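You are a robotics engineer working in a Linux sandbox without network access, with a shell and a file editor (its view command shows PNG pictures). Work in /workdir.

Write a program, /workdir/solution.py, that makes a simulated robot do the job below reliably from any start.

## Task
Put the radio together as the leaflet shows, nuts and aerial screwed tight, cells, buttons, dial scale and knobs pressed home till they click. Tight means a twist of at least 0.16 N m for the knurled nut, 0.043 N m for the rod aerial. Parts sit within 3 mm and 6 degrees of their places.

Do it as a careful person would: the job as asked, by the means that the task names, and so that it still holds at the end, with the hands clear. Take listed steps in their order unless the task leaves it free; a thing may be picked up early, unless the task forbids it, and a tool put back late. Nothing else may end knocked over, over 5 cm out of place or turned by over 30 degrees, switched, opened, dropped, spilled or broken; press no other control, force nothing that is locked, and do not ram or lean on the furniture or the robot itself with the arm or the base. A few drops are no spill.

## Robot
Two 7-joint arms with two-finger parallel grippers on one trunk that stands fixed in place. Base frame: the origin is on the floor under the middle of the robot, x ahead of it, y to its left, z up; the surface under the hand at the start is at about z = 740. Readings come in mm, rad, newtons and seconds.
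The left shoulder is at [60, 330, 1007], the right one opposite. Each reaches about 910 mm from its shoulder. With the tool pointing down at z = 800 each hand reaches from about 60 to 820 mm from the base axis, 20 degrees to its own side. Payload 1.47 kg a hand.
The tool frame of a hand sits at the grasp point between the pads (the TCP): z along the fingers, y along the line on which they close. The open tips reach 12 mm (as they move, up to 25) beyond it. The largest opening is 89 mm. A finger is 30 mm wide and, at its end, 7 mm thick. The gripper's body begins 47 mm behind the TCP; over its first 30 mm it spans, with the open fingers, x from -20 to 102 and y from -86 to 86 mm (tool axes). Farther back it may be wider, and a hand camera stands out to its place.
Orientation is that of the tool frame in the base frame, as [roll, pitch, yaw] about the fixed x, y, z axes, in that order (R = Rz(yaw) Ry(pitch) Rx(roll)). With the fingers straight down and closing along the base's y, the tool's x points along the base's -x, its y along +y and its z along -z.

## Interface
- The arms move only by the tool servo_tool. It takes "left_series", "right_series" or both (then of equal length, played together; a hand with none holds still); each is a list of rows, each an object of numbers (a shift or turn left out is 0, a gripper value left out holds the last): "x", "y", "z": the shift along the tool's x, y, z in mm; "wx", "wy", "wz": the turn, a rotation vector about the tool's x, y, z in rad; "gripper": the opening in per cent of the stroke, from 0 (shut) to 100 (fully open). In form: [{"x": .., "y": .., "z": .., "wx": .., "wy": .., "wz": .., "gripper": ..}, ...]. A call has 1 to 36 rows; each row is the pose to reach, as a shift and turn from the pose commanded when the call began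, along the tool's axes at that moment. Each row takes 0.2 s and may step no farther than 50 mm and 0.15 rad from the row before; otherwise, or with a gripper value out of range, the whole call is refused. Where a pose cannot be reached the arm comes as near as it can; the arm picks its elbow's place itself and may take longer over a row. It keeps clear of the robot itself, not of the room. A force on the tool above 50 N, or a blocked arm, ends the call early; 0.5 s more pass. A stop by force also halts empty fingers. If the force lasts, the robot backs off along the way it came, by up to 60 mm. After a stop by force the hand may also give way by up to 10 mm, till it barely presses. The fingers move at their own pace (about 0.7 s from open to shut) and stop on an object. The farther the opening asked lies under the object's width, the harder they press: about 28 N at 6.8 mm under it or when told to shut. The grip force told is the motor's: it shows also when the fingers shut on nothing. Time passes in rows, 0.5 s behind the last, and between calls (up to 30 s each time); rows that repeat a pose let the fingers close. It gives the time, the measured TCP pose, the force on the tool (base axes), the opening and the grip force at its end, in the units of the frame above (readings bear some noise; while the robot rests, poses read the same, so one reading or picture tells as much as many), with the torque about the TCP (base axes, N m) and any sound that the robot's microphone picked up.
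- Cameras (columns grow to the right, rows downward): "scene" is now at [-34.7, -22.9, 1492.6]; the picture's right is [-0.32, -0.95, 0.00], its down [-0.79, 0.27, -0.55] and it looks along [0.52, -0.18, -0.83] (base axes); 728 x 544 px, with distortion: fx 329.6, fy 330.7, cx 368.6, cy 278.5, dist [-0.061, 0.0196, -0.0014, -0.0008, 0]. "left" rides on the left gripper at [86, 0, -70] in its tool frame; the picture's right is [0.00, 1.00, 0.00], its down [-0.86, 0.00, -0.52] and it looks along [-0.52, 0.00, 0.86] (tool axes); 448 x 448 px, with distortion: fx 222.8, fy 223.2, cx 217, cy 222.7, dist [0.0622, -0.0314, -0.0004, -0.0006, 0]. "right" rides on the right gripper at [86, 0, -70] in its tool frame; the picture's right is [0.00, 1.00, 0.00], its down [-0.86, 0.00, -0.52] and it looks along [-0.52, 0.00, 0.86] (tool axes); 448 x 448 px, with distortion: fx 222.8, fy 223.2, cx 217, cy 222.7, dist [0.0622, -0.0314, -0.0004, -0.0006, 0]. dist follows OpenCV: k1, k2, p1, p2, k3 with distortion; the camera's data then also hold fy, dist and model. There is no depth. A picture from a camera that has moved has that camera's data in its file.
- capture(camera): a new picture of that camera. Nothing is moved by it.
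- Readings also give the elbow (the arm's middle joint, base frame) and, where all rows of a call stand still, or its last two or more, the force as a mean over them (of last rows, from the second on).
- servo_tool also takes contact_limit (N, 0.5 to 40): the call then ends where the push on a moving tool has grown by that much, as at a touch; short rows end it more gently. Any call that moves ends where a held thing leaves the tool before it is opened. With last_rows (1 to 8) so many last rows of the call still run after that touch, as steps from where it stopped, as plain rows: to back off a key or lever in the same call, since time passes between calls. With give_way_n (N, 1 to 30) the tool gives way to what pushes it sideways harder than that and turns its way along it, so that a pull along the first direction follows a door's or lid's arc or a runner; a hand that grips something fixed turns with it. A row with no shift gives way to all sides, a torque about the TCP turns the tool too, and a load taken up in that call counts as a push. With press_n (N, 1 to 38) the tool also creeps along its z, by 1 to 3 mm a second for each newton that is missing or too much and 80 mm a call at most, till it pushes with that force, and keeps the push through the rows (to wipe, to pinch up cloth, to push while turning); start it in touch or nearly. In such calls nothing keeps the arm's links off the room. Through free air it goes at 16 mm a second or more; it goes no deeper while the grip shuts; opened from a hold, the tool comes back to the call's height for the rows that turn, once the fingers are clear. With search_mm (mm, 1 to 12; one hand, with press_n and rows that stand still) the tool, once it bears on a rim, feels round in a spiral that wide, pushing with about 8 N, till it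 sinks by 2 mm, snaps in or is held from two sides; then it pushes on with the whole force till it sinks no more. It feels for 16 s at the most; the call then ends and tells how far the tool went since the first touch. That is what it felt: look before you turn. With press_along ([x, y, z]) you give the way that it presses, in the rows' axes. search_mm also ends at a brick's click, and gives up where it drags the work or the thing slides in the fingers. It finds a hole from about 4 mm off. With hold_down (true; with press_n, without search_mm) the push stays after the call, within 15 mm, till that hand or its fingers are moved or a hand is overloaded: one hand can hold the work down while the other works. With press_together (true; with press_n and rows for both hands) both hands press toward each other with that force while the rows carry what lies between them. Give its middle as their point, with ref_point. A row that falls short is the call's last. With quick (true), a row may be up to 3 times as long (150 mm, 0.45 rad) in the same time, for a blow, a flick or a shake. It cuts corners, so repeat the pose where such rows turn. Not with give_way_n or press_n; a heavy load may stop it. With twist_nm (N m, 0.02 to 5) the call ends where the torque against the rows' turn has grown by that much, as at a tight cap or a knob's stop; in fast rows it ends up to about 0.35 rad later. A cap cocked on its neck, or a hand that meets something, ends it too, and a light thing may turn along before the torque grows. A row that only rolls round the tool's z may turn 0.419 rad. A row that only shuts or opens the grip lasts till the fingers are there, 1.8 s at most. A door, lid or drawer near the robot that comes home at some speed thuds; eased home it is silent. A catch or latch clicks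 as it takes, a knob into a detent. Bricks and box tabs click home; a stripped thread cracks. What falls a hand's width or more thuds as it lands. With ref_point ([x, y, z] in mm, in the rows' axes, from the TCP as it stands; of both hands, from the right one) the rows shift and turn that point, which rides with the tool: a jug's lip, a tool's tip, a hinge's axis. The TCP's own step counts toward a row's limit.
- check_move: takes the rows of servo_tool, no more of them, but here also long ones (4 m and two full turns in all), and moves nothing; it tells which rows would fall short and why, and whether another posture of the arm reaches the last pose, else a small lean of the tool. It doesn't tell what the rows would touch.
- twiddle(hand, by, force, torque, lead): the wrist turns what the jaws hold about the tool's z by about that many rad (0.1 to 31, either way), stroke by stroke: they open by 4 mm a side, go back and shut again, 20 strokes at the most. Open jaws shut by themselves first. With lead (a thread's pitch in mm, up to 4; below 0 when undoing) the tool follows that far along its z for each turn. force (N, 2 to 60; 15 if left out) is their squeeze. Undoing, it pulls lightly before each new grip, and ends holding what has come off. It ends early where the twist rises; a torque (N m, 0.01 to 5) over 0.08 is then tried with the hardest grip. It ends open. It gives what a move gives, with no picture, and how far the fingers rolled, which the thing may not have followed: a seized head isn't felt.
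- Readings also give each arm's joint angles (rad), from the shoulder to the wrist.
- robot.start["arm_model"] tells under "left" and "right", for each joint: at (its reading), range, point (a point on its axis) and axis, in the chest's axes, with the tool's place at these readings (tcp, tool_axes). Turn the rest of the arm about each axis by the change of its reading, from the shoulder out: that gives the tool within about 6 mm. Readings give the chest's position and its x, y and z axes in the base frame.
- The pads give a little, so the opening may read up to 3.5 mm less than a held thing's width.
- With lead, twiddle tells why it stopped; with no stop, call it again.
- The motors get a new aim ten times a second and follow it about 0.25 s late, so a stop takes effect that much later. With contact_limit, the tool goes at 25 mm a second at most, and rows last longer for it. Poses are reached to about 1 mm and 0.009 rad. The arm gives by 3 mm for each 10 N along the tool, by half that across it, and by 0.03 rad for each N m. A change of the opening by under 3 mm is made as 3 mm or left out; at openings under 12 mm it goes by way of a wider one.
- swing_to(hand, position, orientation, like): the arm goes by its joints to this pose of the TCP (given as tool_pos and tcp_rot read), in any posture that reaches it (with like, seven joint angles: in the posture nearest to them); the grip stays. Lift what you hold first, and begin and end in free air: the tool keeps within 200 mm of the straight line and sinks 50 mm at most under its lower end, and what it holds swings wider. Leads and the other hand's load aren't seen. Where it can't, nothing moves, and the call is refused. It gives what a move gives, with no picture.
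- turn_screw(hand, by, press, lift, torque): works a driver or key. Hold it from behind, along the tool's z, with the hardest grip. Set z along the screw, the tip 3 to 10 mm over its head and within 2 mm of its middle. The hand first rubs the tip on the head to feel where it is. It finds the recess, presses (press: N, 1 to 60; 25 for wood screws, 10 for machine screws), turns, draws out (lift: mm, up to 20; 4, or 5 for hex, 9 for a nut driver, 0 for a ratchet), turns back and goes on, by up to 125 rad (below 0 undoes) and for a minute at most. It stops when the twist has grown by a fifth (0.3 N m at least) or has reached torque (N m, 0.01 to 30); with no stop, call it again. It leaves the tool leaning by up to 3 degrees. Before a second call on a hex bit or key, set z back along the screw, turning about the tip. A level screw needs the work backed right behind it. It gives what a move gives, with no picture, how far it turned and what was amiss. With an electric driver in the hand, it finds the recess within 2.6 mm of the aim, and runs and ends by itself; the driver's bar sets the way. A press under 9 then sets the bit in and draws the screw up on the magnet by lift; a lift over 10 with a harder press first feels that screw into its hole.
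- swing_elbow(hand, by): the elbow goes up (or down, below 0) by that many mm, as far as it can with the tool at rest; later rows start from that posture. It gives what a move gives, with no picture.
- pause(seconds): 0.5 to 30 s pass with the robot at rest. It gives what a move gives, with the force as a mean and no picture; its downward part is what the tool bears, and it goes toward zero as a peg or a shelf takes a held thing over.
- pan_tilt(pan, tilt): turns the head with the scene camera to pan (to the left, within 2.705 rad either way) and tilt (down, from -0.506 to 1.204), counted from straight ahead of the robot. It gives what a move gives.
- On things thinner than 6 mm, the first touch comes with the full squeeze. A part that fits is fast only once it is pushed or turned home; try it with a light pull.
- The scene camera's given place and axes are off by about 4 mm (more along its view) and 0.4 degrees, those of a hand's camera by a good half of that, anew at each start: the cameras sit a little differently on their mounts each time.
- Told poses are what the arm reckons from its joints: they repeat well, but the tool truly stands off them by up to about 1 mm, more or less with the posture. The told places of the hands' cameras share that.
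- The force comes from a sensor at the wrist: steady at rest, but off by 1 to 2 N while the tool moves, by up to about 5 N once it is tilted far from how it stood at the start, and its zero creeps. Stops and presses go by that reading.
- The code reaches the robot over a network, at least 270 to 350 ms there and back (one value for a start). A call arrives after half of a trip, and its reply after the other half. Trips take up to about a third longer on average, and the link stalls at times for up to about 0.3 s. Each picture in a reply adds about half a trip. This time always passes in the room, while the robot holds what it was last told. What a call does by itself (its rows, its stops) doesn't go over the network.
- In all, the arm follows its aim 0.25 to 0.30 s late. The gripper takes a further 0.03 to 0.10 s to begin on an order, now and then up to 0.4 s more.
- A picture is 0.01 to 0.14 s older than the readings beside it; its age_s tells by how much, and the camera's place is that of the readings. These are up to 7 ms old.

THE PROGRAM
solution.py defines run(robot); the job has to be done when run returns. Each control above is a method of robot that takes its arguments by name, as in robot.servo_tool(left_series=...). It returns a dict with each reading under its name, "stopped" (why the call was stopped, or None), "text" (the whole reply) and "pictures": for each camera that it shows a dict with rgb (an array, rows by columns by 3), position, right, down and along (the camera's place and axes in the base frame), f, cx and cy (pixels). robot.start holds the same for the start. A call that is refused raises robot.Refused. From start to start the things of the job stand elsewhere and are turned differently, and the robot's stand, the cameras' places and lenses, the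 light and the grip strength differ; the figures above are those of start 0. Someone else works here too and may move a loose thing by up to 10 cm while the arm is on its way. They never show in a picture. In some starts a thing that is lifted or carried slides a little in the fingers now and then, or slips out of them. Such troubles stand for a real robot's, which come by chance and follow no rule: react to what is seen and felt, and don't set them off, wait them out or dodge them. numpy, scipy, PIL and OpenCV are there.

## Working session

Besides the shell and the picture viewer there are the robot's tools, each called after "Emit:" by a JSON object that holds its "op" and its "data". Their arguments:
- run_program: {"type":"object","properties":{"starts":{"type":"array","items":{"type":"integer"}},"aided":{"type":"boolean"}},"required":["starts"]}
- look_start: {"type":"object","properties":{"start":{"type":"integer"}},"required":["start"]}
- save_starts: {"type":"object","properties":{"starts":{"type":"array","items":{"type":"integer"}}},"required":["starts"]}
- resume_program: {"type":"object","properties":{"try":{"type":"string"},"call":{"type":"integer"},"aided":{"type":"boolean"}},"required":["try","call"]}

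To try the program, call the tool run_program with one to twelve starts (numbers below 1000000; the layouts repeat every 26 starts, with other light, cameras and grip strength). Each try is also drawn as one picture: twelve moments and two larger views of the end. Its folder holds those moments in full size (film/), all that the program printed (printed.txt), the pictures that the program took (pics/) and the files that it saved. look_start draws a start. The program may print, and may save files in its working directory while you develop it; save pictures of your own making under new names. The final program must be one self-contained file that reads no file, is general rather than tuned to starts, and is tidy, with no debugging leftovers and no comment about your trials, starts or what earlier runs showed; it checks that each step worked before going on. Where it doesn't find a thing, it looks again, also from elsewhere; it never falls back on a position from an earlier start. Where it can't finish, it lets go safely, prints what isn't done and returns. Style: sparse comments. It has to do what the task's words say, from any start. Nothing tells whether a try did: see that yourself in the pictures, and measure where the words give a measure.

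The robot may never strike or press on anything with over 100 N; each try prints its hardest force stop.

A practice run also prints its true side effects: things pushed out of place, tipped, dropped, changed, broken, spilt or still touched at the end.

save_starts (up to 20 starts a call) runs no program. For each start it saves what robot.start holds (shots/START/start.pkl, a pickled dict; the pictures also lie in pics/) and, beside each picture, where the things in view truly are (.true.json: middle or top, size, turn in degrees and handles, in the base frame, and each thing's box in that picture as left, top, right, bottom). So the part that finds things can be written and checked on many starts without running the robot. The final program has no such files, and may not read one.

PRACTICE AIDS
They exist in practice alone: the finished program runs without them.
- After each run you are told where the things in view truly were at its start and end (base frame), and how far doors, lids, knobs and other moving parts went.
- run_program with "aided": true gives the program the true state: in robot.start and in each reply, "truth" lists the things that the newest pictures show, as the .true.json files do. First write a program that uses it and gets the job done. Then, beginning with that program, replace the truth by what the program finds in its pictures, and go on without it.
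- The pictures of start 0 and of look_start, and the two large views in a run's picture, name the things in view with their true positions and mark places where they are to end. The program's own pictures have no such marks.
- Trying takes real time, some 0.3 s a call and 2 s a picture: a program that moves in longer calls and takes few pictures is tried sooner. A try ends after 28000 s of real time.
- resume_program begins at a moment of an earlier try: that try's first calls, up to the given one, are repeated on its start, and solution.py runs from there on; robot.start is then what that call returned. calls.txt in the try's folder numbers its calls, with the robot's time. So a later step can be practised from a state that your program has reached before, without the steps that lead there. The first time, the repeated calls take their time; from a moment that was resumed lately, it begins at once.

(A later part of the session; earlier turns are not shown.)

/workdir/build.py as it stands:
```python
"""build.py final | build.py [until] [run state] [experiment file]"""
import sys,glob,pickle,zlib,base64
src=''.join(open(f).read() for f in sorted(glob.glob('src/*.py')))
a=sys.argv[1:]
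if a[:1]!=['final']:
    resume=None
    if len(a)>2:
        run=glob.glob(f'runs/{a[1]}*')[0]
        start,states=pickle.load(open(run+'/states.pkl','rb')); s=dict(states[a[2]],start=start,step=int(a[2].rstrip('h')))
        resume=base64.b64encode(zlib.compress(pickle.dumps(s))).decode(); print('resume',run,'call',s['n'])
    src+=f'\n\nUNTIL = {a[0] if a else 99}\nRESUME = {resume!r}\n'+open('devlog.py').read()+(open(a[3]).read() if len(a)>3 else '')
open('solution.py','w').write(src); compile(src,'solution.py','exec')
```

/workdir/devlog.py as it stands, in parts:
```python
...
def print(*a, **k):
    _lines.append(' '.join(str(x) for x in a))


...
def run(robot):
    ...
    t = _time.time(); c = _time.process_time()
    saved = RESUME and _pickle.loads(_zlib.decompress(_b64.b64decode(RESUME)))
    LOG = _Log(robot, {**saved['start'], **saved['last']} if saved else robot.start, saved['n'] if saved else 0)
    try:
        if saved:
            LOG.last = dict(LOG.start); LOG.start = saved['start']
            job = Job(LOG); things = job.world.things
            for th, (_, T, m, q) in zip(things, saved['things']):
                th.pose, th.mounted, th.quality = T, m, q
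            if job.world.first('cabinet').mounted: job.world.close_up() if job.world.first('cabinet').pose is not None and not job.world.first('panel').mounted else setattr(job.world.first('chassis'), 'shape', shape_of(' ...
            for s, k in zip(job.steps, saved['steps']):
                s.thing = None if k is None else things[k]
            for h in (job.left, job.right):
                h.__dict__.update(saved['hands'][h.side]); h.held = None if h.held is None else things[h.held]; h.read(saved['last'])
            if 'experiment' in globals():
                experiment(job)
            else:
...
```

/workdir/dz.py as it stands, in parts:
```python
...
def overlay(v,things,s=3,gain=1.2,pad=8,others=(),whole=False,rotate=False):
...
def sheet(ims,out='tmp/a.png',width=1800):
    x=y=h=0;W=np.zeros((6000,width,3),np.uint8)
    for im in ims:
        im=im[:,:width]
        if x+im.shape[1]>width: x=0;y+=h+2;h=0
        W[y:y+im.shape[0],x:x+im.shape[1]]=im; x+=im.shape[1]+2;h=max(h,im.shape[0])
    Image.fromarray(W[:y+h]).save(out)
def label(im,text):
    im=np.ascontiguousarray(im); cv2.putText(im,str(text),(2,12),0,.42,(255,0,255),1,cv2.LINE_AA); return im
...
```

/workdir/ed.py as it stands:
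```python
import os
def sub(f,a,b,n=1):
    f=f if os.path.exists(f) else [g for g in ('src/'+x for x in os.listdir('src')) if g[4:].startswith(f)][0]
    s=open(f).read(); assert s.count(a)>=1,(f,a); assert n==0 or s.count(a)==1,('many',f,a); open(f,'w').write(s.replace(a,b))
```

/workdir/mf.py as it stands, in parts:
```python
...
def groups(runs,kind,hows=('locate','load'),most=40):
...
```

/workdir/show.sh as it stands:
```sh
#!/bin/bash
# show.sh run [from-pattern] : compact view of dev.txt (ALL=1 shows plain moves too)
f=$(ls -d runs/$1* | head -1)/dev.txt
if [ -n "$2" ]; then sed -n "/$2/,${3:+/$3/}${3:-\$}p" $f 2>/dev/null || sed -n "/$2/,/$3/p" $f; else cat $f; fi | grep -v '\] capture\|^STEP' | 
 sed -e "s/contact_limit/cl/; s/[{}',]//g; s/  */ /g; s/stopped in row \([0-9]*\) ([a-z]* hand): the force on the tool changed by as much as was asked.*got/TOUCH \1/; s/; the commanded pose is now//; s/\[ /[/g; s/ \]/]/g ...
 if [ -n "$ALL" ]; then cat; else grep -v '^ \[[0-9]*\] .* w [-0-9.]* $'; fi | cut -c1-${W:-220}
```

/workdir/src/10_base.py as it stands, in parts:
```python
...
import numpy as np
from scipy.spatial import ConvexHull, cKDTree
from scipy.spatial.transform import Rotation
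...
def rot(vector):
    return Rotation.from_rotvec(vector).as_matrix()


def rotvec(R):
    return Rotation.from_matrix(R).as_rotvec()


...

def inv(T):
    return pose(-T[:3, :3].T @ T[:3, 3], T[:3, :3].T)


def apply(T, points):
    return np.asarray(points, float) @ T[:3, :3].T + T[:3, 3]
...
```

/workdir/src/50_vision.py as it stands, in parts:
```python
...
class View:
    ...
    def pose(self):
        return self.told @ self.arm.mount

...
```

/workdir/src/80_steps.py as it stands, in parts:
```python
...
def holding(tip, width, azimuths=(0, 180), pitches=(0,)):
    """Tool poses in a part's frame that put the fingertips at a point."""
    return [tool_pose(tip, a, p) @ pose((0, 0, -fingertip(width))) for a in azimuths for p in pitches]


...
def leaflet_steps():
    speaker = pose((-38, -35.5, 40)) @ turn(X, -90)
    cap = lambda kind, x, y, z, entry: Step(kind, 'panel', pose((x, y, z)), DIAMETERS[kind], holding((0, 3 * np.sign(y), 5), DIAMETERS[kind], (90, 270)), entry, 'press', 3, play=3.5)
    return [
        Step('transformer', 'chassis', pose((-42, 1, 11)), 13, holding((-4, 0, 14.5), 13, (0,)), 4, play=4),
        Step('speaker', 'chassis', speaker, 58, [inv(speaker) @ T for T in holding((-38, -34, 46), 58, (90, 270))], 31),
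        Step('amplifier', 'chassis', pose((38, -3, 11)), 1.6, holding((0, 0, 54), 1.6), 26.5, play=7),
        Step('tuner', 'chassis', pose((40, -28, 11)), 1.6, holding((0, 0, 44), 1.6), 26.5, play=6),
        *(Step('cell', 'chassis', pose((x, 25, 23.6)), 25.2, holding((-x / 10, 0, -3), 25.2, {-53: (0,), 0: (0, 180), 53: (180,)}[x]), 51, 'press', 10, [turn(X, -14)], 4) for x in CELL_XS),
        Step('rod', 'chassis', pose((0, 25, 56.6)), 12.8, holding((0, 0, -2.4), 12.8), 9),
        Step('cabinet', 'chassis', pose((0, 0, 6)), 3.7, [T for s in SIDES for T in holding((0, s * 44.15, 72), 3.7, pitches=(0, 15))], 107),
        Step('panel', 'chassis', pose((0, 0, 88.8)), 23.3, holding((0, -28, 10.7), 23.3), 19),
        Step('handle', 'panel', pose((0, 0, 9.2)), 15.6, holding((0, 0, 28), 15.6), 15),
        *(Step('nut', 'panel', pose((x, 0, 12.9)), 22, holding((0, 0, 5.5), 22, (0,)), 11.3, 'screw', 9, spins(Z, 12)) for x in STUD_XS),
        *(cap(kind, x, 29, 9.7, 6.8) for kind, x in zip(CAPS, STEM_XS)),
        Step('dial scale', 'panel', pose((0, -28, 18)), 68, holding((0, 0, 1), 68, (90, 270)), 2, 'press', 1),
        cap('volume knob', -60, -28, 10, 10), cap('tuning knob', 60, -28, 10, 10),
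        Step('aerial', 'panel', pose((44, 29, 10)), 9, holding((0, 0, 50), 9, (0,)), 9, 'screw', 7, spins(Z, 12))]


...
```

View /workdir/tmp/b.png

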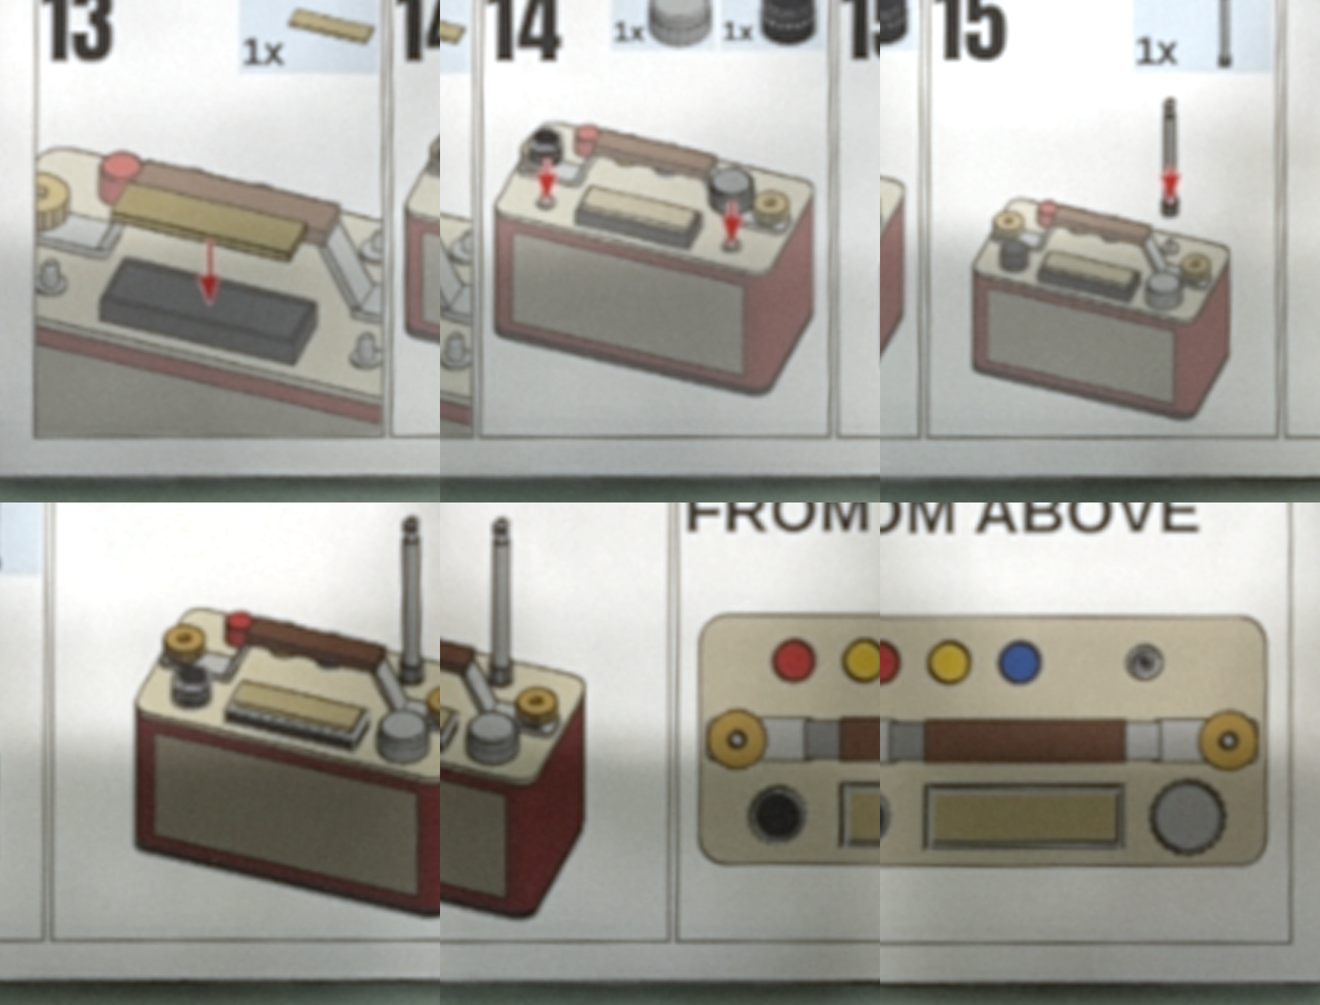

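```bash
cd /workdir && python3 - <<'E'
from ed import *
sub('80',"holding((0, 0, 1), 68, (90, 270)), 2, 'press', 1)","holding((0, 0, -1.2), 68, (90, 270)), 3.2, 'press', 3.2)")
E
python3 build.py 20 023 16
```

```text
resume runs/023_start0 call 635
```

Emit:
{"op": "resume_program", "data": {"try": "023_start0", "call": 635}}

```text
start 0: the program ran to its end; ended at 1458 s after 52 calls; force stops 0; side effects: ra scale is still touched; picture: runs/024_start0/film.png
truly, at the start (base frame, mm): radio chassis middle [556.0, -286.0, 796.0], turned -90.0 degrees; transformer middle [701.0, 112.0, 755.0], turned -24.0 degrees; square speaker middle [278.0, -59.0, 750.0], turned -140.0 degrees; amplifier board middle [654.0, -13.0, 783.0], turned -90.0 degrees; tuner board middle [655.0, -89.0, 778.0], turned -90.0 degrees; ferrite rod middle [534.0, 65.0, 754.0], turned -90.0 degrees; radio cabinet middle [683.0, -544.0, 784.0], turned -123.0 degrees; control panel middle [489.0, -553.0, 750.0], turned 86.0 degrees; carrying handle middle [645.0, -295.0, 758.0], turned -90.0 degrees; radio cell middle [759.0, 71.0, 753.0], turned 39.0 degrees; radio cell middle [374.0, 96.0, 753.0], turned 59.0 degrees; radio cell middle [620.0, 113.0, 761.0], turned -40.0 degrees; knurled nut middle [711.0, -270.0, 746.0], turned 161.0 degrees; knurled nut middle [405.0, -104.0, 746.0], turned 156.0 degrees; red band button middle [602.0, -67.0, 754.0], turned -171.0 degrees; yellow band button middle [708.0, -129.0, 746.0], turned -19.0 degrees
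truly, at the end (base frame, mm): radio chassis middle [556.0, -289.0, 796.0], turned -98.0 degrees; radio cabinet middle [556.0, -289.0, 790.0], turned 83.0 degrees; control panel middle [556.0, -289.0, 839.0], turned -97.0 degrees; carrying handle middle [556.0, -289.0, 856.0], turned 83.0 degrees; knurled nut middle [566.0, -215.0, 848.0], turned -21.0 degrees; knurled nut middle [546.0, -363.0, 848.0], turned -74.0 degrees; red band button middle [592.0, -239.0, 845.0], turned -176.0 degrees; volume knob middle [458.0, -291.0, 748.0], turned 166.0 degrees; tuning knob middle [494.0, 176.0, 748.0], turned -134.0 degrees; dial scale middle [191.0, -289.0, 823.0], turned -97.0 degrees; rod aerial middle [653.0, -149.0, 802.0], turned -90.0 degrees; battery carton middle [455.0, 518.0, 748.0], turned -95.0 degrees; brown return box right front ear middle [438.0, 615.0, 741.0], turned to -0.0 degrees (shut 90.0, open 0.0); earphone case middle [580.0, 513.0, 750.0], turned -90.0 degrees; brown return box right side middle [528.0, 615.0, 741.0], turned to 0.0 degrees (shut 90.0, open 0.0); brown return box inner wall middle [390.0, 728.0, 741.0], turned to 0.0 degrees (shut 90.0, open 0.0)
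truly, parts that move: brown return box right front ear turns from 90 (shut) to 0 (open) degrees: -0 at the start, -0 to -0 on the way, -0 at the end; brown return box right side turns from 90 (shut) to 0 (open) degrees: 0 at the start, 0 to 0 on the way, 0 at the end; brown return box inner wall turns from 90 (shut) to 0 (open) degrees: 0 at the start, 0 to 0 on the way, 0 at the end
 right hand was stopped: stopped in row 6 (right hand): the arm was blocked; the commanded pose is now the measured one

real 179 cpu 3 calls 687 in calls 177
```

```bash
cd /workdir && ALL=1 ./show.sh 024 '=== 16' | head -90
```

```text
=== 16 dial scale at call 635
 [636] 1373.2 servo r 1 g86 [580.6 -290.7 886.2] F [0.9 0.5 -0.1] w 86.1 
 [637] 1374.6 servo r 2 [580.5 -291.1 931.1] F [1.0 1.0 -0.3] w 86.1 
 [638] 1376.4 swing r [454.7 -40.1 930.0] F [1.3 0.4 0.1] w 86.1 
 [639] 1377.9 servo r 3 [455.4 -40.2 846.6] F [1.4 0.6 0.0] w 86.1 
 [641] 1380.1 servo r 3 [530.3 -41.0 821.3] F [0.9 0.1 -0.1] w 86.1 
 locate dial scale True 0.75 [529.65 -41.8 758.46] moved [-5.06 -1.2 0.61] tilt 0.0
 [643] 1382.0 servo r 1 g86 [530.3 -41.6 802.1] F [1.2 0.3 -0.2] w 86.1 
 [644] 1384.1 servo r 6 cl: 5 [529.7 -42.1 774.1] F [1.3 0.5 -0.3] w 86.1 
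 [645] 1385.8 servo r 2 g0 [529.7 -42.1 774.5] F [1.3 0.4 -0.3] w 68.0 
 [646] 1387.2 servo r 3 [529.9 -42.2 813.9] F [0.9 0.6 -0.6] w 68.0 
 [647] 1388.8 servo r 3 [529.7 -42.2 929.8] F [1.1 0.9 0.2] w 68.0 
 [648] 1391.2 swing r [526.5 -283.7 929.7] F [1.3 1.1 0.0] w 68.0 
 [649] 1393.2 servo r 2 [526.6 -284.6 890.4] F [1.2 0.8 0.0] w 68.0 
 load 0.53 [-0.12 0. -0.12] free 0.59 [3.76 0.23 -3.95 -3.08 72.83 1.71] 1.1
 radio 0.69 [-0.32 -0. -0.35 -0.17]
 [651] 1395.0 servo r 1 [523.3 -284.1 881.2] F [1.3 1.1 -0.2] w 68.0 
 [652] 1396.5 servo r 3 cl: 4 [523.9 -284.3 870.1] F [1.1 1.1 -0.2] w 68.0 
 load 0.63 [-0.05 0.02 -0.05] free 0.58 [-1.32 0.17 1.03 0.28 30.49 -2.88] -0.6
 radio 0.62 [-0.1 0.09 0.27 0.56]
 [654] 1398.2 servo r 1 [524.0 -284.2 869.6] F [0.9 0.2 3.3] w 68.0 
 [655] 1399.3 servo r 1 [524.0 -284.2 869.6] F [0.9 0.2 3.4] w 68.0 
 at entry 0 0 [-0.05 0.78 2.12 5.9 -3.01 -3.66]
 [656] 1400.8 servo r 3 cl: 5 [522.9 -284.0 869.8] F [1.1 0.6 0.2] w 68.0 TOUCH 3
 down 3.2 [-0.11 -0.33 5.32 -0.1 -1.83 -2.72] [1.1 0.6 0.2]
 [657] 1401.9 servo r 1 [522.8 -283.9 872.1] F [1.0 0.7 -0.2] w 68.0 
 load 0.63 [0. 0.04 -0.] free 0.59 [-0.09 0.73 0.08 -2.12 -4.22 1.71] -0.2
 radio 0.64 [0.04 -0.06 -0.24 -0.07]
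 [659] 1403.7 servo r 2 [523.7 -283.9 869.7] F [-2.1 0.9 5.0] w 68.0 
 [660] 1404.7 servo r 1 [524.1 -283.9 869.7] F [-3.7 0.7 6.8] w 68.0 
 at entry 1.2 0 [-0.41 0.8 2.45 1.88 -2.16 -4.49]
 [661] 1406.4 servo r 3 cl: 5 [525.5 -283.9 869.8] F [1.7 0.8 0.0] w 68.0 TOUCH 3
 down 3.1 [-0.59 2.19 5.55 1.89 -2.15 -2.49] [1.7 0.8 0.]
 [662] 1407.5 servo r 1 [525.0 -285.0 872.4] F [0.9 1.1 -0.1] w 68.0 
 load 0.62 [-0. 0.01 -0.] free 0.63 [-2.13 0.18 2.03 0.52 1.15 -2.78] -0.2
 radio 0.64 [1.44 -0.12 0.29 0.81]
 [664] 1409.4 servo r 2 [523.5 -285.2 869.8] F [-0.1 0.0 4.7] w 68.0 
 [665] 1410.5 servo r 1 [523.6 -285.1 869.7] F [0.3 0.3 4.5] w 68.0 
 at entry -1.2 0 [0.86 -0.95 2.19 4.02 0.84 2.88]
 [666] 1412.0 servo r 3 cl: 5 [523.7 -285.2 870.1] F [0.4 0.6 1.1] w 68.0 TOUCH 3
 down 3.4 [0.94 -0.84 5.59 -0.98 1.81 5.82] [0.4 0.6 1.1]
 [667] 1413.1 servo r 1 [522.5 -284.5 872.1] F [1.4 0.8 -0.1] w 68.0 
 load 0.63 [-0.01 -0.01 -0.01] free 0.63 [0.16 0.99 -0.18 -0.65 -1.89 0.68] 0.1
 radio 0.61 [0.19 -0.07 0.04 0.12]
 [669] 1414.9 servo r 2 [523.7 -284.5 869.5] F [-2.2 1.0 5.8] w 68.0 
 [670] 1416.0 servo r 1 [524.2 -284.6 869.5] F [-3.7 1.0 6.7] w 68.0 
 at entry 0 1 [0.25 -0.65 1.97 1.78 -0.7 1.66]
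 [671] 1417.7 servo r 3 cl: 5 [525.0 -284.7 869.7] F [0.8 0.5 0.9] w 68.0 TOUCH 3
 down 3.2 [0.25 0.16 5.16 6.79 -2.67 1.78] [0.8 0.5 0.9]
 [672] 1418.7 servo r 1 [524.5 -285.8 871.7] F [1.2 1.1 -0.3] w 68.0 
 load 0.62 [0. 0.02 0.] free 0.63 [-0.41 0.05 0.4 -1.08 -7.15 -0.23] -0.1
 radio 0.6 [1.46 -0.18 0.04 3.72]
 [674] 1420.6 servo r 2 [526.8 -284.1 870.0] F [-2.3 0.7 5.5] w 68.0 
 [675] 1421.7 servo r 1 [526.8 -284.1 869.9] F [-0.1 0.6 5.1] w 68.0 
 at entry 0 -1 [-0.71 0.49 2.57 -4.92 1.64 -6.28]
 [676] 1423.3 servo r 3 cl: 5 [526.9 -284.0 869.7] F [1.4 1.0 0.3] w 68.0 TOUCH 3
 down 2.7 [-0.82 0.58 5.33 -0.95 0.64 -8.2] [1.4 1. 0.3]
 [677] 1424.5 servo r 1 [526.2 -283.6 873.1] F [1.2 0.9 -0.4] w 68.0 
 load 0.62 [0.01 -0.01 0.01] free 0.62 [-0.46 0.95 0.45 -0.3 -8.36 0.08] -0.3
 radio 0.56 [-0.32 0.07 0.96 -2.61]
 [679] 1426.6 servo r 3 [527.0 -284.3 869.7] F [-1.1 2.7 5.3] w 68.0 
 [680] 1427.7 servo r 1 [527.2 -284.3 869.6] F [-2.2 2.9 5.9] w 68.0 
 at entry 2.4 0 [-0.67 1.47 2.51 -2.35 2.21 2.99]
 [681] 1429.2 servo r 3 cl: 5 [527.5 -284.4 869.4] F [1.5 1.3 0.1] w 68.0 TOUCH 3
 down 2.7 [-0.61 1.78 5.09 1.52 -0.81 1.28] [1.5 1.3 0.1]
 [682] 1430.5 servo r 1 [527.9 -285.9 873.0] F [1.0 1.1 -0.3] w 68.0 
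 load 0.63 [-0. 0.03 -0.] free 0.64 [0.24 0.03 -0.24 0.23 -0.91 0.46] -0.5
 radio searched 0.38
 radio 0.38 [-1. 0.37 -0.57 5.97]
 [684] 1439.3 servo r 36 [420.6 -287.4 862.9] F [1.6 1.1 -0.5] w 68.0 
 [685] 1447.4 servo r 36 [313.0 -288.9 854.2] F [1.6 0.6 -0.1] w 68.0 
 [686] 1455.8 servo r 36 [205.1 -288.8 841.6] F [1.3 0.8 -0.1] w 68.0 
 [687] 1457.8 servo r 28 [192.4 -289.5 839.5] F [1.5 1.3 -0.5] w 68.0 the right upper arm leant on something up to 19 N | stops so far: 1 | stopped in row 6 (right hand): the arm was blocked the measured one
 return _place(self step)
 File "solution.py" line 1472 in place
 hand.creep(shifted(target(step.entry + 3) hand.aim[:3 :3] @ (dx dy 0)))
 File "solution.py" line 950 in creep
 self.glide(target step=3)
 File "solution.py" line 946 in glide
 self.check(self.servo(poses opening))
 File "solution.py" line 942 in check
 raise Trouble(fthe self.side hand was stopped: reply["stopped"])
<run_path>.Trouble: the right hand was stopped: stopped in row 6 (right hand): the arm was blocked the measured one
```

View /workdir/runs/024_start0/film.png

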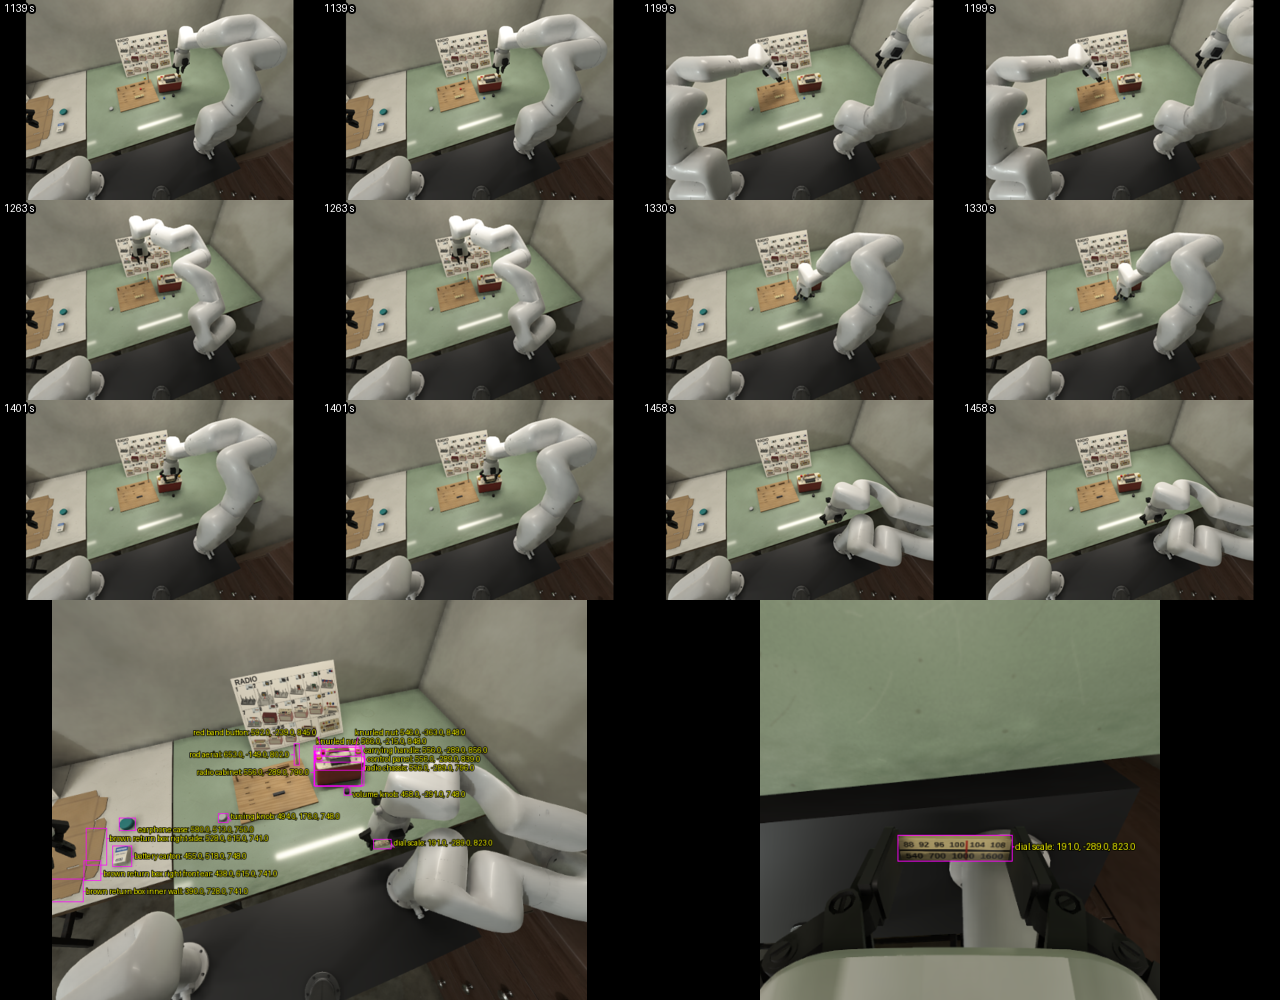

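```bash
cd /workdir && python3 - <<'E'
from ed import *
sub('10',"""def inv(T):
    return pose(-T[:3, :3].T @ T[:3, 3], T[:3, :3].T)


""","")
sub('10',"from scipy.spatial import ConvexHull, cKDTree","from numpy.linalg import inv\nfrom scipy.spatial import ConvexHull")
sub('80',"68, (90, 270)), 3.2, 'press', 3.2)","68, (90, 270)), 5.3, 'press', 5.3)")
sub('devlog.py',"th.pose, th.mounted, th.quality = T, m, q","th.pose, th.mounted, th.quality = (None if T is None else pose(T[:3, 3], rot(rotvec(T[:3, :3])))), m, q")
E
grep -n cKDTree src/*; python3 build.py 20 023 16
```

```text
resume runs/023_start0 call 635
```

Emit:
{"op": "resume_program", "data": {"try": "023_start0", "call": 635}}

```text
start 0: the program ran to its end; ended at 1747 s after 160 calls; force stops 0; side effects: none; picture: runs/025_start0/film.png
truly, at the start (base frame, mm): radio chassis middle [556.0, -286.0, 796.0], turned -90.0 degrees; transformer middle [701.0, 112.0, 755.0], turned -24.0 degrees; square speaker middle [278.0, -59.0, 750.0], turned -140.0 degrees; amplifier board middle [654.0, -13.0, 783.0], turned -90.0 degrees; tuner board middle [655.0, -89.0, 778.0], turned -90.0 degrees; ferrite rod middle [534.0, 65.0, 754.0], turned -90.0 degrees; radio cabinet middle [683.0, -544.0, 784.0], turned -123.0 degrees; control panel middle [489.0, -553.0, 750.0], turned 86.0 degrees; carrying handle middle [645.0, -295.0, 758.0], turned -90.0 degrees; radio cell middle [759.0, 71.0, 753.0], turned 39.0 degrees; radio cell middle [374.0, 96.0, 753.0], turned 59.0 degrees; radio cell middle [620.0, 113.0, 761.0], turned -40.0 degrees; knurled nut middle [711.0, -270.0, 746.0], turned 161.0 degrees; knurled nut middle [405.0, -104.0, 746.0], turned 156.0 degrees; red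 band button middle [602.0, -67.0, 754.0], turned -171.0 degrees; yellow band button middle [708.0, -129.0, 746.0], turned -19.0 degrees
truly, at the end (base frame, mm): radio chassis middle [555.0, -289.0, 796.0], turned -98.0 degrees; radio cabinet middle [555.0, -289.0, 790.0], turned 82.0 degrees; control panel middle [555.0, -289.0, 839.0], turned -98.0 degrees; carrying handle middle [555.0, -289.0, 856.0], turned 82.0 degrees; knurled nut middle [565.0, -215.0, 848.0], turned -21.0 degrees; knurled nut middle [544.0, -363.0, 848.0], turned -74.0 degrees; red band button middle [591.0, -240.0, 845.0], turned -176.0 degrees; yellow band button middle [588.0, -265.0, 845.0], turned -76.0 degrees; blue band button middle [584.0, -291.0, 845.0], turned 117.0 degrees; volume knob middle [535.0, -226.0, 847.0], turned -164.0 degrees; tuning knob middle [519.0, -345.0, 847.0], turned 172.0 degrees; dial scale middle [527.0, -285.0, 850.0], turned -98.0 degrees; rod aerial middle [578.0, -337.0, 895.0], turned -104.0 degrees; leaflet middle [870.0, -192.0, 873.0], turned -89.0 degrees; battery carton middle [455.0, 518.0, 748.0], turned -95.0 degrees; radio parts board middle [565.0, -27.0, 757.0], turned -90.0 degrees
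truly, parts that move: brown return box right front ear turns from 90 (shut) to 0 (open) degrees: -0 at the start, -0 to -0 on the way, -0 at the end; brown return box right side turns from 90 (shut) to 0 (open) degrees: 0 at the start, 0 to 0 on the way, 0 at the end
real 522 cpu 8 calls 795 in calls 515
```

```bash
cd /workdir && ./show.sh 025 '=== 16' | head -120
```

```text
=== 16 dial scale at call 635
 locate dial scale True 0.72 [529.63 -41.6 758.65] moved [-5.08 -1.01 0.79] tilt 0.0
 load 0.48 [0.02 0.21 0.02] free 0.47 [5.19 0.13 -4.94 0.92 99.35 -1.33] 1.1
 radio 0.69 [-0.6 0. -0.24 0.78]
 load 0.64 [0.04 0.13 0.04] free 0.66 [0.83 0.24 -0.72 -1.37 21.83 2.38] 0.1
 radio 0.67 [0.1 0.07 0.14 -0.41]
 at entry 0 0 [0.12 0.4 -0.63 3.99 3.53 -0.95]
 down -1.6 [-0.05 0.07 -1.63 3.99 3.53 -0.95] [1.2 0.8 -0.4]
 [660] 1408.8 servo r 6 cl: 4 [526.3 -284.8 877.5] F [1.6 0.8 1.3] w 0.0 TOUCH 6
 pressing from 2.310156762723409
 pressed 15 2.0101567627234544 [-3.2 -0.8 14.1]
 [662] 1411.7 servo r 3 press_n: 25 [528.2 -285.0 876.1] F [-5.8 -0.3 23.0] w 0.0 heard: snap
 pressed 25 0.9101567627234317 [-5.8 -0.3 23.]
 radio 0.74 [1.86 0.14 -0.05 -0.18]
 inspect 0.61 [0.1 1.03 1.37 133.19 15.07 -11.24]
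=== 17 volume knob at call 664
 locate volume knob True 0.66 [457.92 -291.11 747.75] moved [-0.21 -0.45 0.] tilt 0.0
 load 0.47 [0.04 -0. 0.04] free 0.64 [-2.26 -0.06 2.83 0.9 12.98 0.05] 0.6
 radio 0.6 [0.05 -0.05 0.11 0.]
 load 0.68 [0.03 0.01 0.03] free 0.68 [-0.24 0.01 0.34 0.89 0.89 0.08] 0.6
 radio 0.62 [-0.12 0.47 0. -1.12]
 at entry 0 0 [-0.84 -0.72 0.48 -3.99 0.62 -1.76]
 [687] 1448.8 servo r 6 cl: 5 [530.0 -223.1 878.5] F [0.7 0.6 0.0] w 21.9 TOUCH 6
 down 3.9 [-0.88 0.37 3.88 -3.99 0.62 -1.76] [0.7 0.6 0.]
 load 0.67 [-0.01 0.01 -0.01] free 0.67 [-0.41 0.01 0.4 1.45 0.83 0.07] 0.7
 radio 0.6 [0.13 -0.15 0.01 -0.23]
 at entry 1.2 0 [0.46 -1.9 -0.11 6.03 -0.51 -2.55]
 [692] 1455.0 servo r 6 cl: 5 [528.3 -223.6 878.5] F [1.1 0.3 0.1] w 21.9 TOUCH 6
 down 3.9 [-0.31 -1.41 3.89 6.03 -0.51 -2.55] [1.1 0.3 0.1]
 load 0.66 [0.02 0.02 0.02] free 0.66 [-0.23 0.02 0.27 2.15 -1.99 0.03] 0.8
 radio 0.6 [-0.17 0. 0.07 0.07]
 at entry -1.2 0 [0.28 1.57 0.29 -1.96 0.33 6.39]
 down -2.2 [0.56 0.96 -2.21 -1.96 0.33 6.39] [3.1 -0.3 -1.]
 [701] 1467.7 servo r 6 cl: 4 [535.5 -224.7 880.6] F [1.0 0.5 0.9] w 0.0 TOUCH 6
 pressing from 1.743243709807416
 pressed 15 1.4432437098073478 [-5.7 0.2 15.6]
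 [703] 1470.7 servo r 3 press_n: 25 [536.3 -224.2 878.9] F [-8.0 -1.3 23.4] w 0.0 heard: snap
 pressed 25 0.04324370980737058 [-8. -1.3 23.4]
 radio 0.62 [-0.44 0.56 0.01 8.3]
 inspect 0.54 [0.1 1.3 -0.83 -12.15 2.87 0.49]
=== 18 tuning knob at call 705
 locate tuning knob True 0.42 [493. 175.17 747.75] moved [-1.25 -1.61 0.] tilt 0.0
 load 0.35 [0.07 -0.01 0.07] free 0.6 [-0.94 -0.01 2.04 -2.02 36.59 0.14] 0.8
 radio 0.71 [-0.09 0.05 -0.31 1.5]
 load 0.65 [0.01 0.01 0.01] free 0.65 [-0.13 0.01 0.17 0.09 0.65 0.05] 0.6
 radio 0.64 [-0.04 -0.4 -0.1 0.25]
 at entry 0 0 [-0.36 0.36 -0.24 0.1 -2.39 -1.08]
 [725] 1504.5 servo r 6 cl: 5 [518.8 -343.9 879.0] F [1.3 0.7 0.2] w 28.1 TOUCH 6
 down 5.1 [0.05 0.3 5.06 0.1 -2.39 -1.08] [1.3 0.7 0.2]
 load 0.63 [0.01 0. 0.01] free 0.63 [-0.07 0.01 0.09 -1.2 -1.75 0.09] 0.5
 radio 0.64 [-0. -0.06 0.07 0.02]
 at entry 1.2 0 [-0.36 1.25 -0.29 1.72 5.01 -1.38]
 [730] 1510.5 servo r 6 cl: 5 [520.0 -344.3 879.0] F [1.4 0.8 -0.2] w 28.1 TOUCH 5
 down 5.1 [0.21 1.51 5.01 1.72 5.01 -1.38] [1.4 0.8 -0.2]
 load 0.65 [0. 0. 0.] free 0.65 [-0.15 0. 0.13 0.34 -9.71 0.05] 0.6
 radio 0.63 [0. 0.11 0.12 -0.81]
 at entry -1.2 0 [-0.18 -1.08 -0.12 0.99 -1.98 -0.3]
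 down -1.9 [-0.2 -1.09 -1.82 0.99 -1.98 -0.3] [1. 0.6 -0.1]
 [739] 1523.1 servo r 6 cl: 4 [520.7 -343.5 880.4] F [1.6 0.6 0.4] w 0.0 TOUCH 6
 pressing from 1.5882411155484988
 pressed 15 1.2882411155485443 [-4.6 0. 15.7]
 pressed 25 0.988241115548476 [-8.1 -0.3 24.4]
 [742] 1527.5 servo r 3 press_n: 35 [523.0 -343.8 878.7] F [-10.4 0.3 34.5] w 0.0 heard: snap
 pressed 35 -0.111758884451433 [-10.4 0.3 34.5]
 radio 0.69 [0.29 -0.2 0.01 -3.91]
 inspect 0.61 [-0.47 -1.88 -1.26 6.55 18.65 -1.14]
=== 19 aerial at call 744
 locate aerial True 0.59 [653. -148.99 802.5] moved [-5.89 -0.53 0.] tilt 0.0
 load 0.45 [0. -0.02 0.] free 0.45 [0.76 -0.05 -0.78 0.68 -13.17 -0.01] 1.2
 radio 0.65 [0.12 0.07 0.16 -2.68]
 load 0.5 [0. -0.12 0.] free 0.5 [0.09 -0.13 -0.09 -0.68 -1.84 -0.43] 1.6
 radio 0.62 [0.25 -0.38 -0.08 4.83]
 at entry 0 0 [-0.44 0.99 0.2 -1.93 0.41 1.55]
 down -1.8 [-0.38 -0.31 -1.8 -3.93 0.42 -0.45] [-0.4 0.6 0.2]
 [765] 1617.8 twidd r by: 30 lead: 1.0 torque: 0.043 [578.1 -337.0 915.6] F [1.2 0.5 -0.5] w 14.9 fingers rolled: 18.326 | strokes: 7
 [766] 1678.3 twidd r by: 30 lead: 1.0 torque: 0.043 [577.5 -336.9 914.2] F [1.2 1.0 -0.2] w 14.9 fingers rolled: 15.708 | strokes: 6
 [767] 1709.8 twidd r by: 30 lead: 1.0 torque: 0.043 [577.2 -336.6 914.3] F [1.6 0.5 -0.6] w 14.9 fingers rolled: 3.194 | strokes: 4 | stopped: the twist at the wrist rose to the torque asked for
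 twist 0.06
 twist 0.057
 twist 0.053
 twist 0.04
 twist 0.053
 twist 0.06
 twist 0.107
 radio 0.67 [-0.86 -1.22 0.01 -12.86]
 inspect 0.56 [0.11 0.31 -0.29 17.2 -2.01 -0.2]
```

View /workdir/runs/025_start0/film.png

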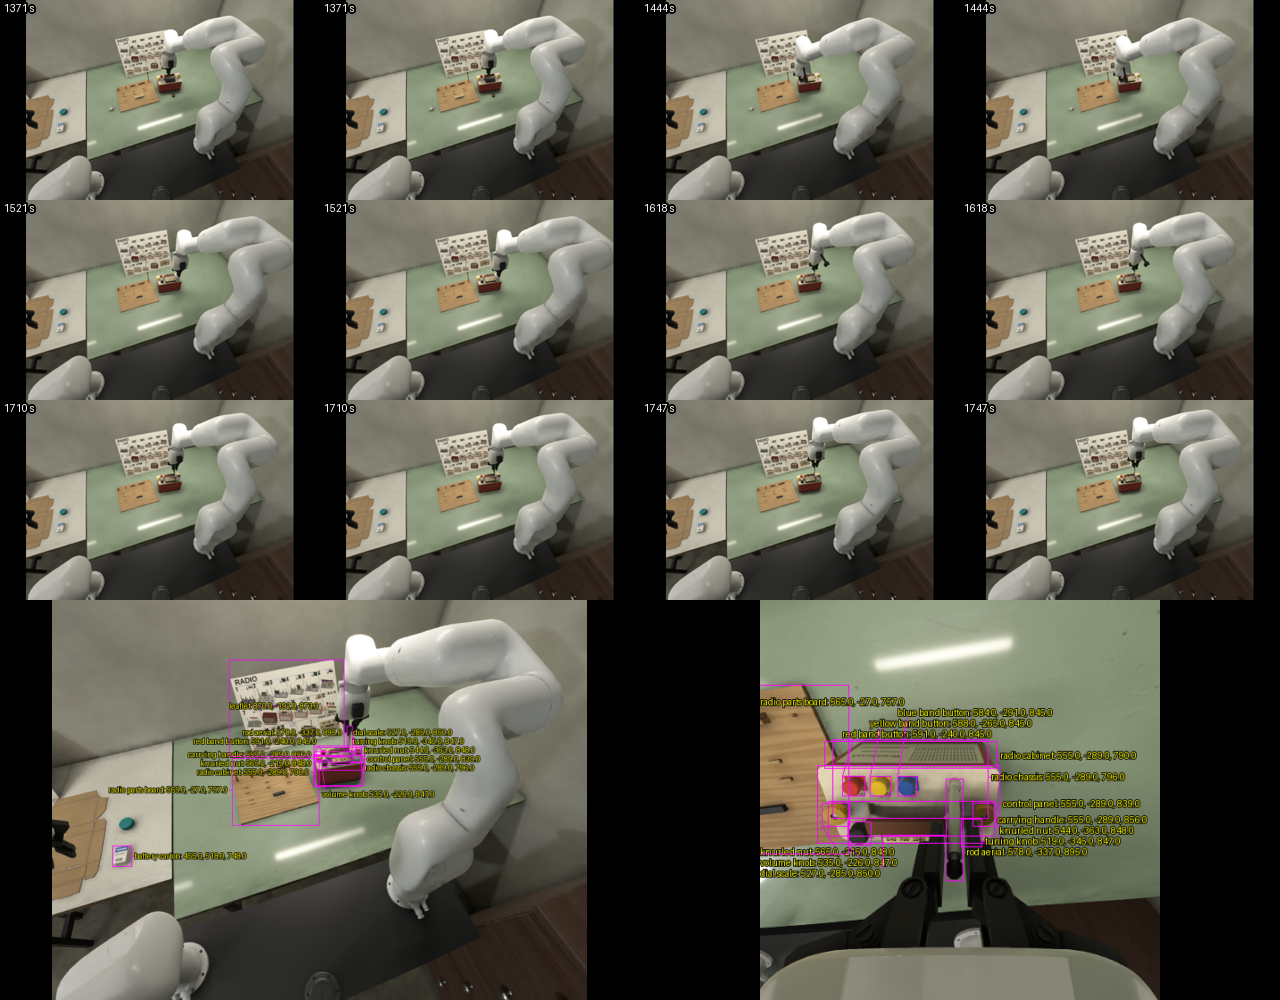

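```bash
cd /workdir && ALL=1 ./show.sh 025 '=== 16' | sed -n '4,24p'; cat t10.py; cat t9.py | head -40; cat t6.py
```

```text
 [638] 1377.0 swing r [455.6 -41.7 929.7] F [1.2 0.2 0.0] w 86.1 
 [639] 1379.2 servo r 3 [455.5 -40.6 846.8] F [1.2 0.8 0.1] w 86.1 
 [641] 1381.3 servo r 3 [530.1 -40.6 822.0] F [1.1 0.6 -0.2] w 86.1 
 locate dial scale True 0.72 [529.63 -41.6 758.65] moved [-5.08 -1.01 0.79] tilt 0.0
 [643] 1383.3 servo r 1 g86 [530.3 -41.9 803.4] F [1.2 0.9 -0.2] w 86.1 
 [644] 1385.4 servo r 6 cl: 5 [529.6 -41.9 774.5] F [1.3 1.0 0.1] w 86.1 
 [645] 1387.0 servo r 2 g0 [529.8 -41.9 775.0] F [1.3 0.5 0.1] w 68.0 
 [646] 1388.5 servo r 3 [529.5 -42.2 814.6] F [1.5 0.8 -0.8] w 68.0 
 [647] 1390.2 servo r 3 [529.6 -42.5 930.8] F [1.4 0.8 -0.2] w 68.0 
 [648] 1392.5 swing r [526.9 -284.1 929.8] F [1.2 0.9 0.0] w 68.0 
 [649] 1394.6 servo r 2 [527.0 -284.6 892.7] F [0.8 0.5 -0.4] w 68.0 
 load 0.48 [0.02 0.21 0.02] free 0.47 [5.19 0.13 -4.94 0.92 99.35 -1.33] 1.1
 radio 0.69 [-0.6 0. -0.24 0.78]
 [651] 1396.3 servo r 1 [525.9 -284.2 887.7] F [0.9 1.0 -0.5] w 68.0 
 [652] 1397.8 servo r 3 cl: 4 [526.1 -284.3 876.1] F [1.0 1.0 -0.3] w 68.0 
 load 0.64 [0.04 0.13 0.04] free 0.66 [0.83 0.24 -0.72 -1.37 21.83 2.38] 0.1
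 radio 0.67 [0.1 0.07 0.14 -0.41]
 [654] 1399.4 servo r 1 [526.4 -284.6 873.1] F [0.9 0.7 -0.4] w 68.0 
 at entry 0 0 [0.12 0.4 -0.63 3.99 3.53 -0.95]
 [655] 1400.8 servo r 3 cl: 5 [526.1 -284.4 869.1] F [1.2 0.8 -0.4] w 68.0 
 down -1.6 [-0.05 0.07 -1.63 3.99 3.53 -0.95] [1.2 0.8 -0.4]
from dz import *
st=pickle.load(open('shots/0/start.pkl','rb'))
for s in range(26):
    job=Job(FakeRobot(st)); c=[k for k in truth(s) if k[0]=='chassis'][0]; B=pose((*c[1][:2],740))@turn(Z,c[2])
    job.world.first('chassis').pose=B; job.world.first('panel').pose=B@pose(Z*88.8)
    out=[min([x[0] for x in job.seatings(step)],default=99) for step in job.steps]
    print(s,c[1][:2],c[2],' '.join(f'{x:.1f}' for x in out))
from dz import *
def hold(tip,w,a=0,p=0): return tool_pose(tip,a,p)@pose((0,0,-fingertip(w)))
w=World(); w.things=[]; B=pose((500,0,740))
def add(k,T): t=Thing(k,B@T); w.things.append(t); return t
def room(T,o):
    pts=np.concatenate([Shape(fingers(o).solids,1.5).face if o not in C else C[o],fingers(o).corners,WRIST.face,WRIST.corners]); C[o]=pts[:len(pts)-len(fingers(o).corners)-len(WRIST.face)-len(WRIST.corners)]
    P=apply(B@T,pts); r=[(t.shape.distance(apply(inv(t.pose),P[np.linalg.norm(P-t.middle,axis=1)<t.shape.radius+20][:20000] if (np.linalg.norm(P-t.middle,axis=1)<t.shape.radius+20).any() else P[:1])).min(),t.kind) for t in w.things]
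    back=min((min(fingers(o).distance(q).min(),WRIST.distance(q).min()),t.kind) for t in w.things for q in [apply(inv(B@T)@t.pose,t.shape.corners)])
    m=min(min(r),back); return f'{m[0]:.1f}{m[1][:3]}'
C={}
add('chassis',np.eye(4))

for dx in(-2,-4,-6): print('transf',dx,[room(pose((-42,1,11))@hold((dx,0,14),13,a),17) for a in(0,180)])
add('transformer',pose((-42,1,11)))
S=pose((-38,-35.5,40))@turn(X,-90)
add('speaker',S); add('amplifier',pose((38,-3,11))); add('tuner',pose((40,-28,11)))
for x in CELL_XS:
    for roll in (0,-10,-14,-18):
        print('cell',x,roll,[(h,[room(pose((x,25,23.6+h))@turn(X,roll)@hold((-x*.1,0,-3),25.2,a),29) for a in(0,180)]) for h in(6,7,8,9,10)])
    print('press',[(a,room(hold((x*.9,25,36.3),0,a),0)) for a in(0,90,180,270)])
for x in CELL_XS: add('cell',pose((x,25,23.6)))
add('rod',pose((0,25,56.6)))
print('cab',[room(pose((0,0,6))@hold((0,y,72),3.7,0),10) for y in(-44.15,44.15)],[room(pose((0,0,6))@hold((x,0,72),3.7,90),10) for x in(-87.15,87.15)])
add('cabinet',pose((0,0,6)))
print('panel',room(pose((0,0,88.8))@hold((0,-28,10.7),23.3,0),29)); add('panel',pose((0,0,88.8)))
print('handle',room(pose((0,0,98))@hold((0,0,28),15.6,0),22)); add('handle',pose((0,0,98)))
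for x in STUD_XS: print('nut',[room(pose((x,0,101.7))@hold((0,0,5.5),22,a),30) for a in range(0,180,20)])
for x in STUD_XS: add('nut',pose((x,0,101.7)))
for x,k in zip(STEM_XS,CAPS): print(k,[room(pose((x,29,98.5))@hold((0,dy,4),16,90),20) for dy in (0,3)],'press',room(pose((x,32,98.5))@hold((0,0,12.8),0,90),0)); add(k,pose((x,29,98.5)))
print('dial',room(pose((0,-28,108.8))@hold((0,0,1),68,90),72))
for x,k,d in((-60,'volume knob',21.6),(60,'tuning knob',28)): print(k,[room(pose((x,-28,99))@hold((0,dy,5),d,90),round(d+4)) for dy in(0,-3,-5)],[room(pose((x,-28,99))@hold((0,0,15.5),0,a),0) for a in (0,90)]); add(k,pose((x,-28,99)))
print('aerial',[room(pose((44,29,99))@hold((0,0,50),9,a),17) for a in range(0,180,30)])
from dz import *
ims=[]
for run in ([dl.SURVEYS[int(a)] for a in sys.argv[1:]] or dl.SURVEYS):
    s=int(run.split('start')[1]); arms,vs=views_of(run); tr=truth(s); t0=time.time(); out=[]; w=World()
    w.discover(w.things[:6],vs)
    for side in arms.values(): fit(w.things[1:6],[v for v in vs if v.arm is side],(),(4,3,2,1.5,1.2),(3,3,.3,.002,.002,.03),True)
    for v in vs: v.cover(w.besides())
    w.discover(w.things[6:],vs)
    for th in w.things:
        if th.pose is None: out.append(th.kind+' NONE'); continue
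        e=min([np.linalg.norm(th.middle-k[1]) for k in tr if k[0]==th.kind]+[1e9]); yaw=''
        if th.kind in('chassis','panel','cabinet'): 
            d=(heading(th.pose[:3,0])-[k[2] for k in tr if k[0]==th.kind][0]+180)%360-180
            if abs(d)>3: yaw=f' YAW{d:.0f}'
        if th.quality<.42 and th.kind!='leaflet' or 10<e<1e8 or yaw: out.append(f"{th.kind} {th.quality:.2f} "+(f'e{e:.0f}' if e<1e8 else str(th.middle.round()))+yaw)
    print(run,round(time.time()-t0),' | '.join(out),flush=True)
    pickle.dump(([(t.kind,t.pose) for t in w.things],{k:a.mount for k,a in arms.items()}),open(f'tmp/world_{s}.pkl','wb'))
```

```bash
cd /workdir && cat > q.py <<'E'
from mf import *
runs=['020','021','022','023','024','025']
G1=groups(runs,'volume knob'); G2=groups(runs,'tuning knob'); G3=groups(runs,'aerial'); G4=groups(runs,'red button')+groups(runs,'blue button')
ims=[]
for G in (G1,G2,G3,G4):
    print(len(G))
    L=[(t,v,o,name) for how,t,vs,o,name in G for v in vs][:4]
    for t,v,o,name in L:
        ims.append(label(overlay(v,[t],290,others=o,pad=8),f'{name[:3]} {v.n}'))
sheet(ims)
E
python3 q.py
```

```text
5
5
3
13
```

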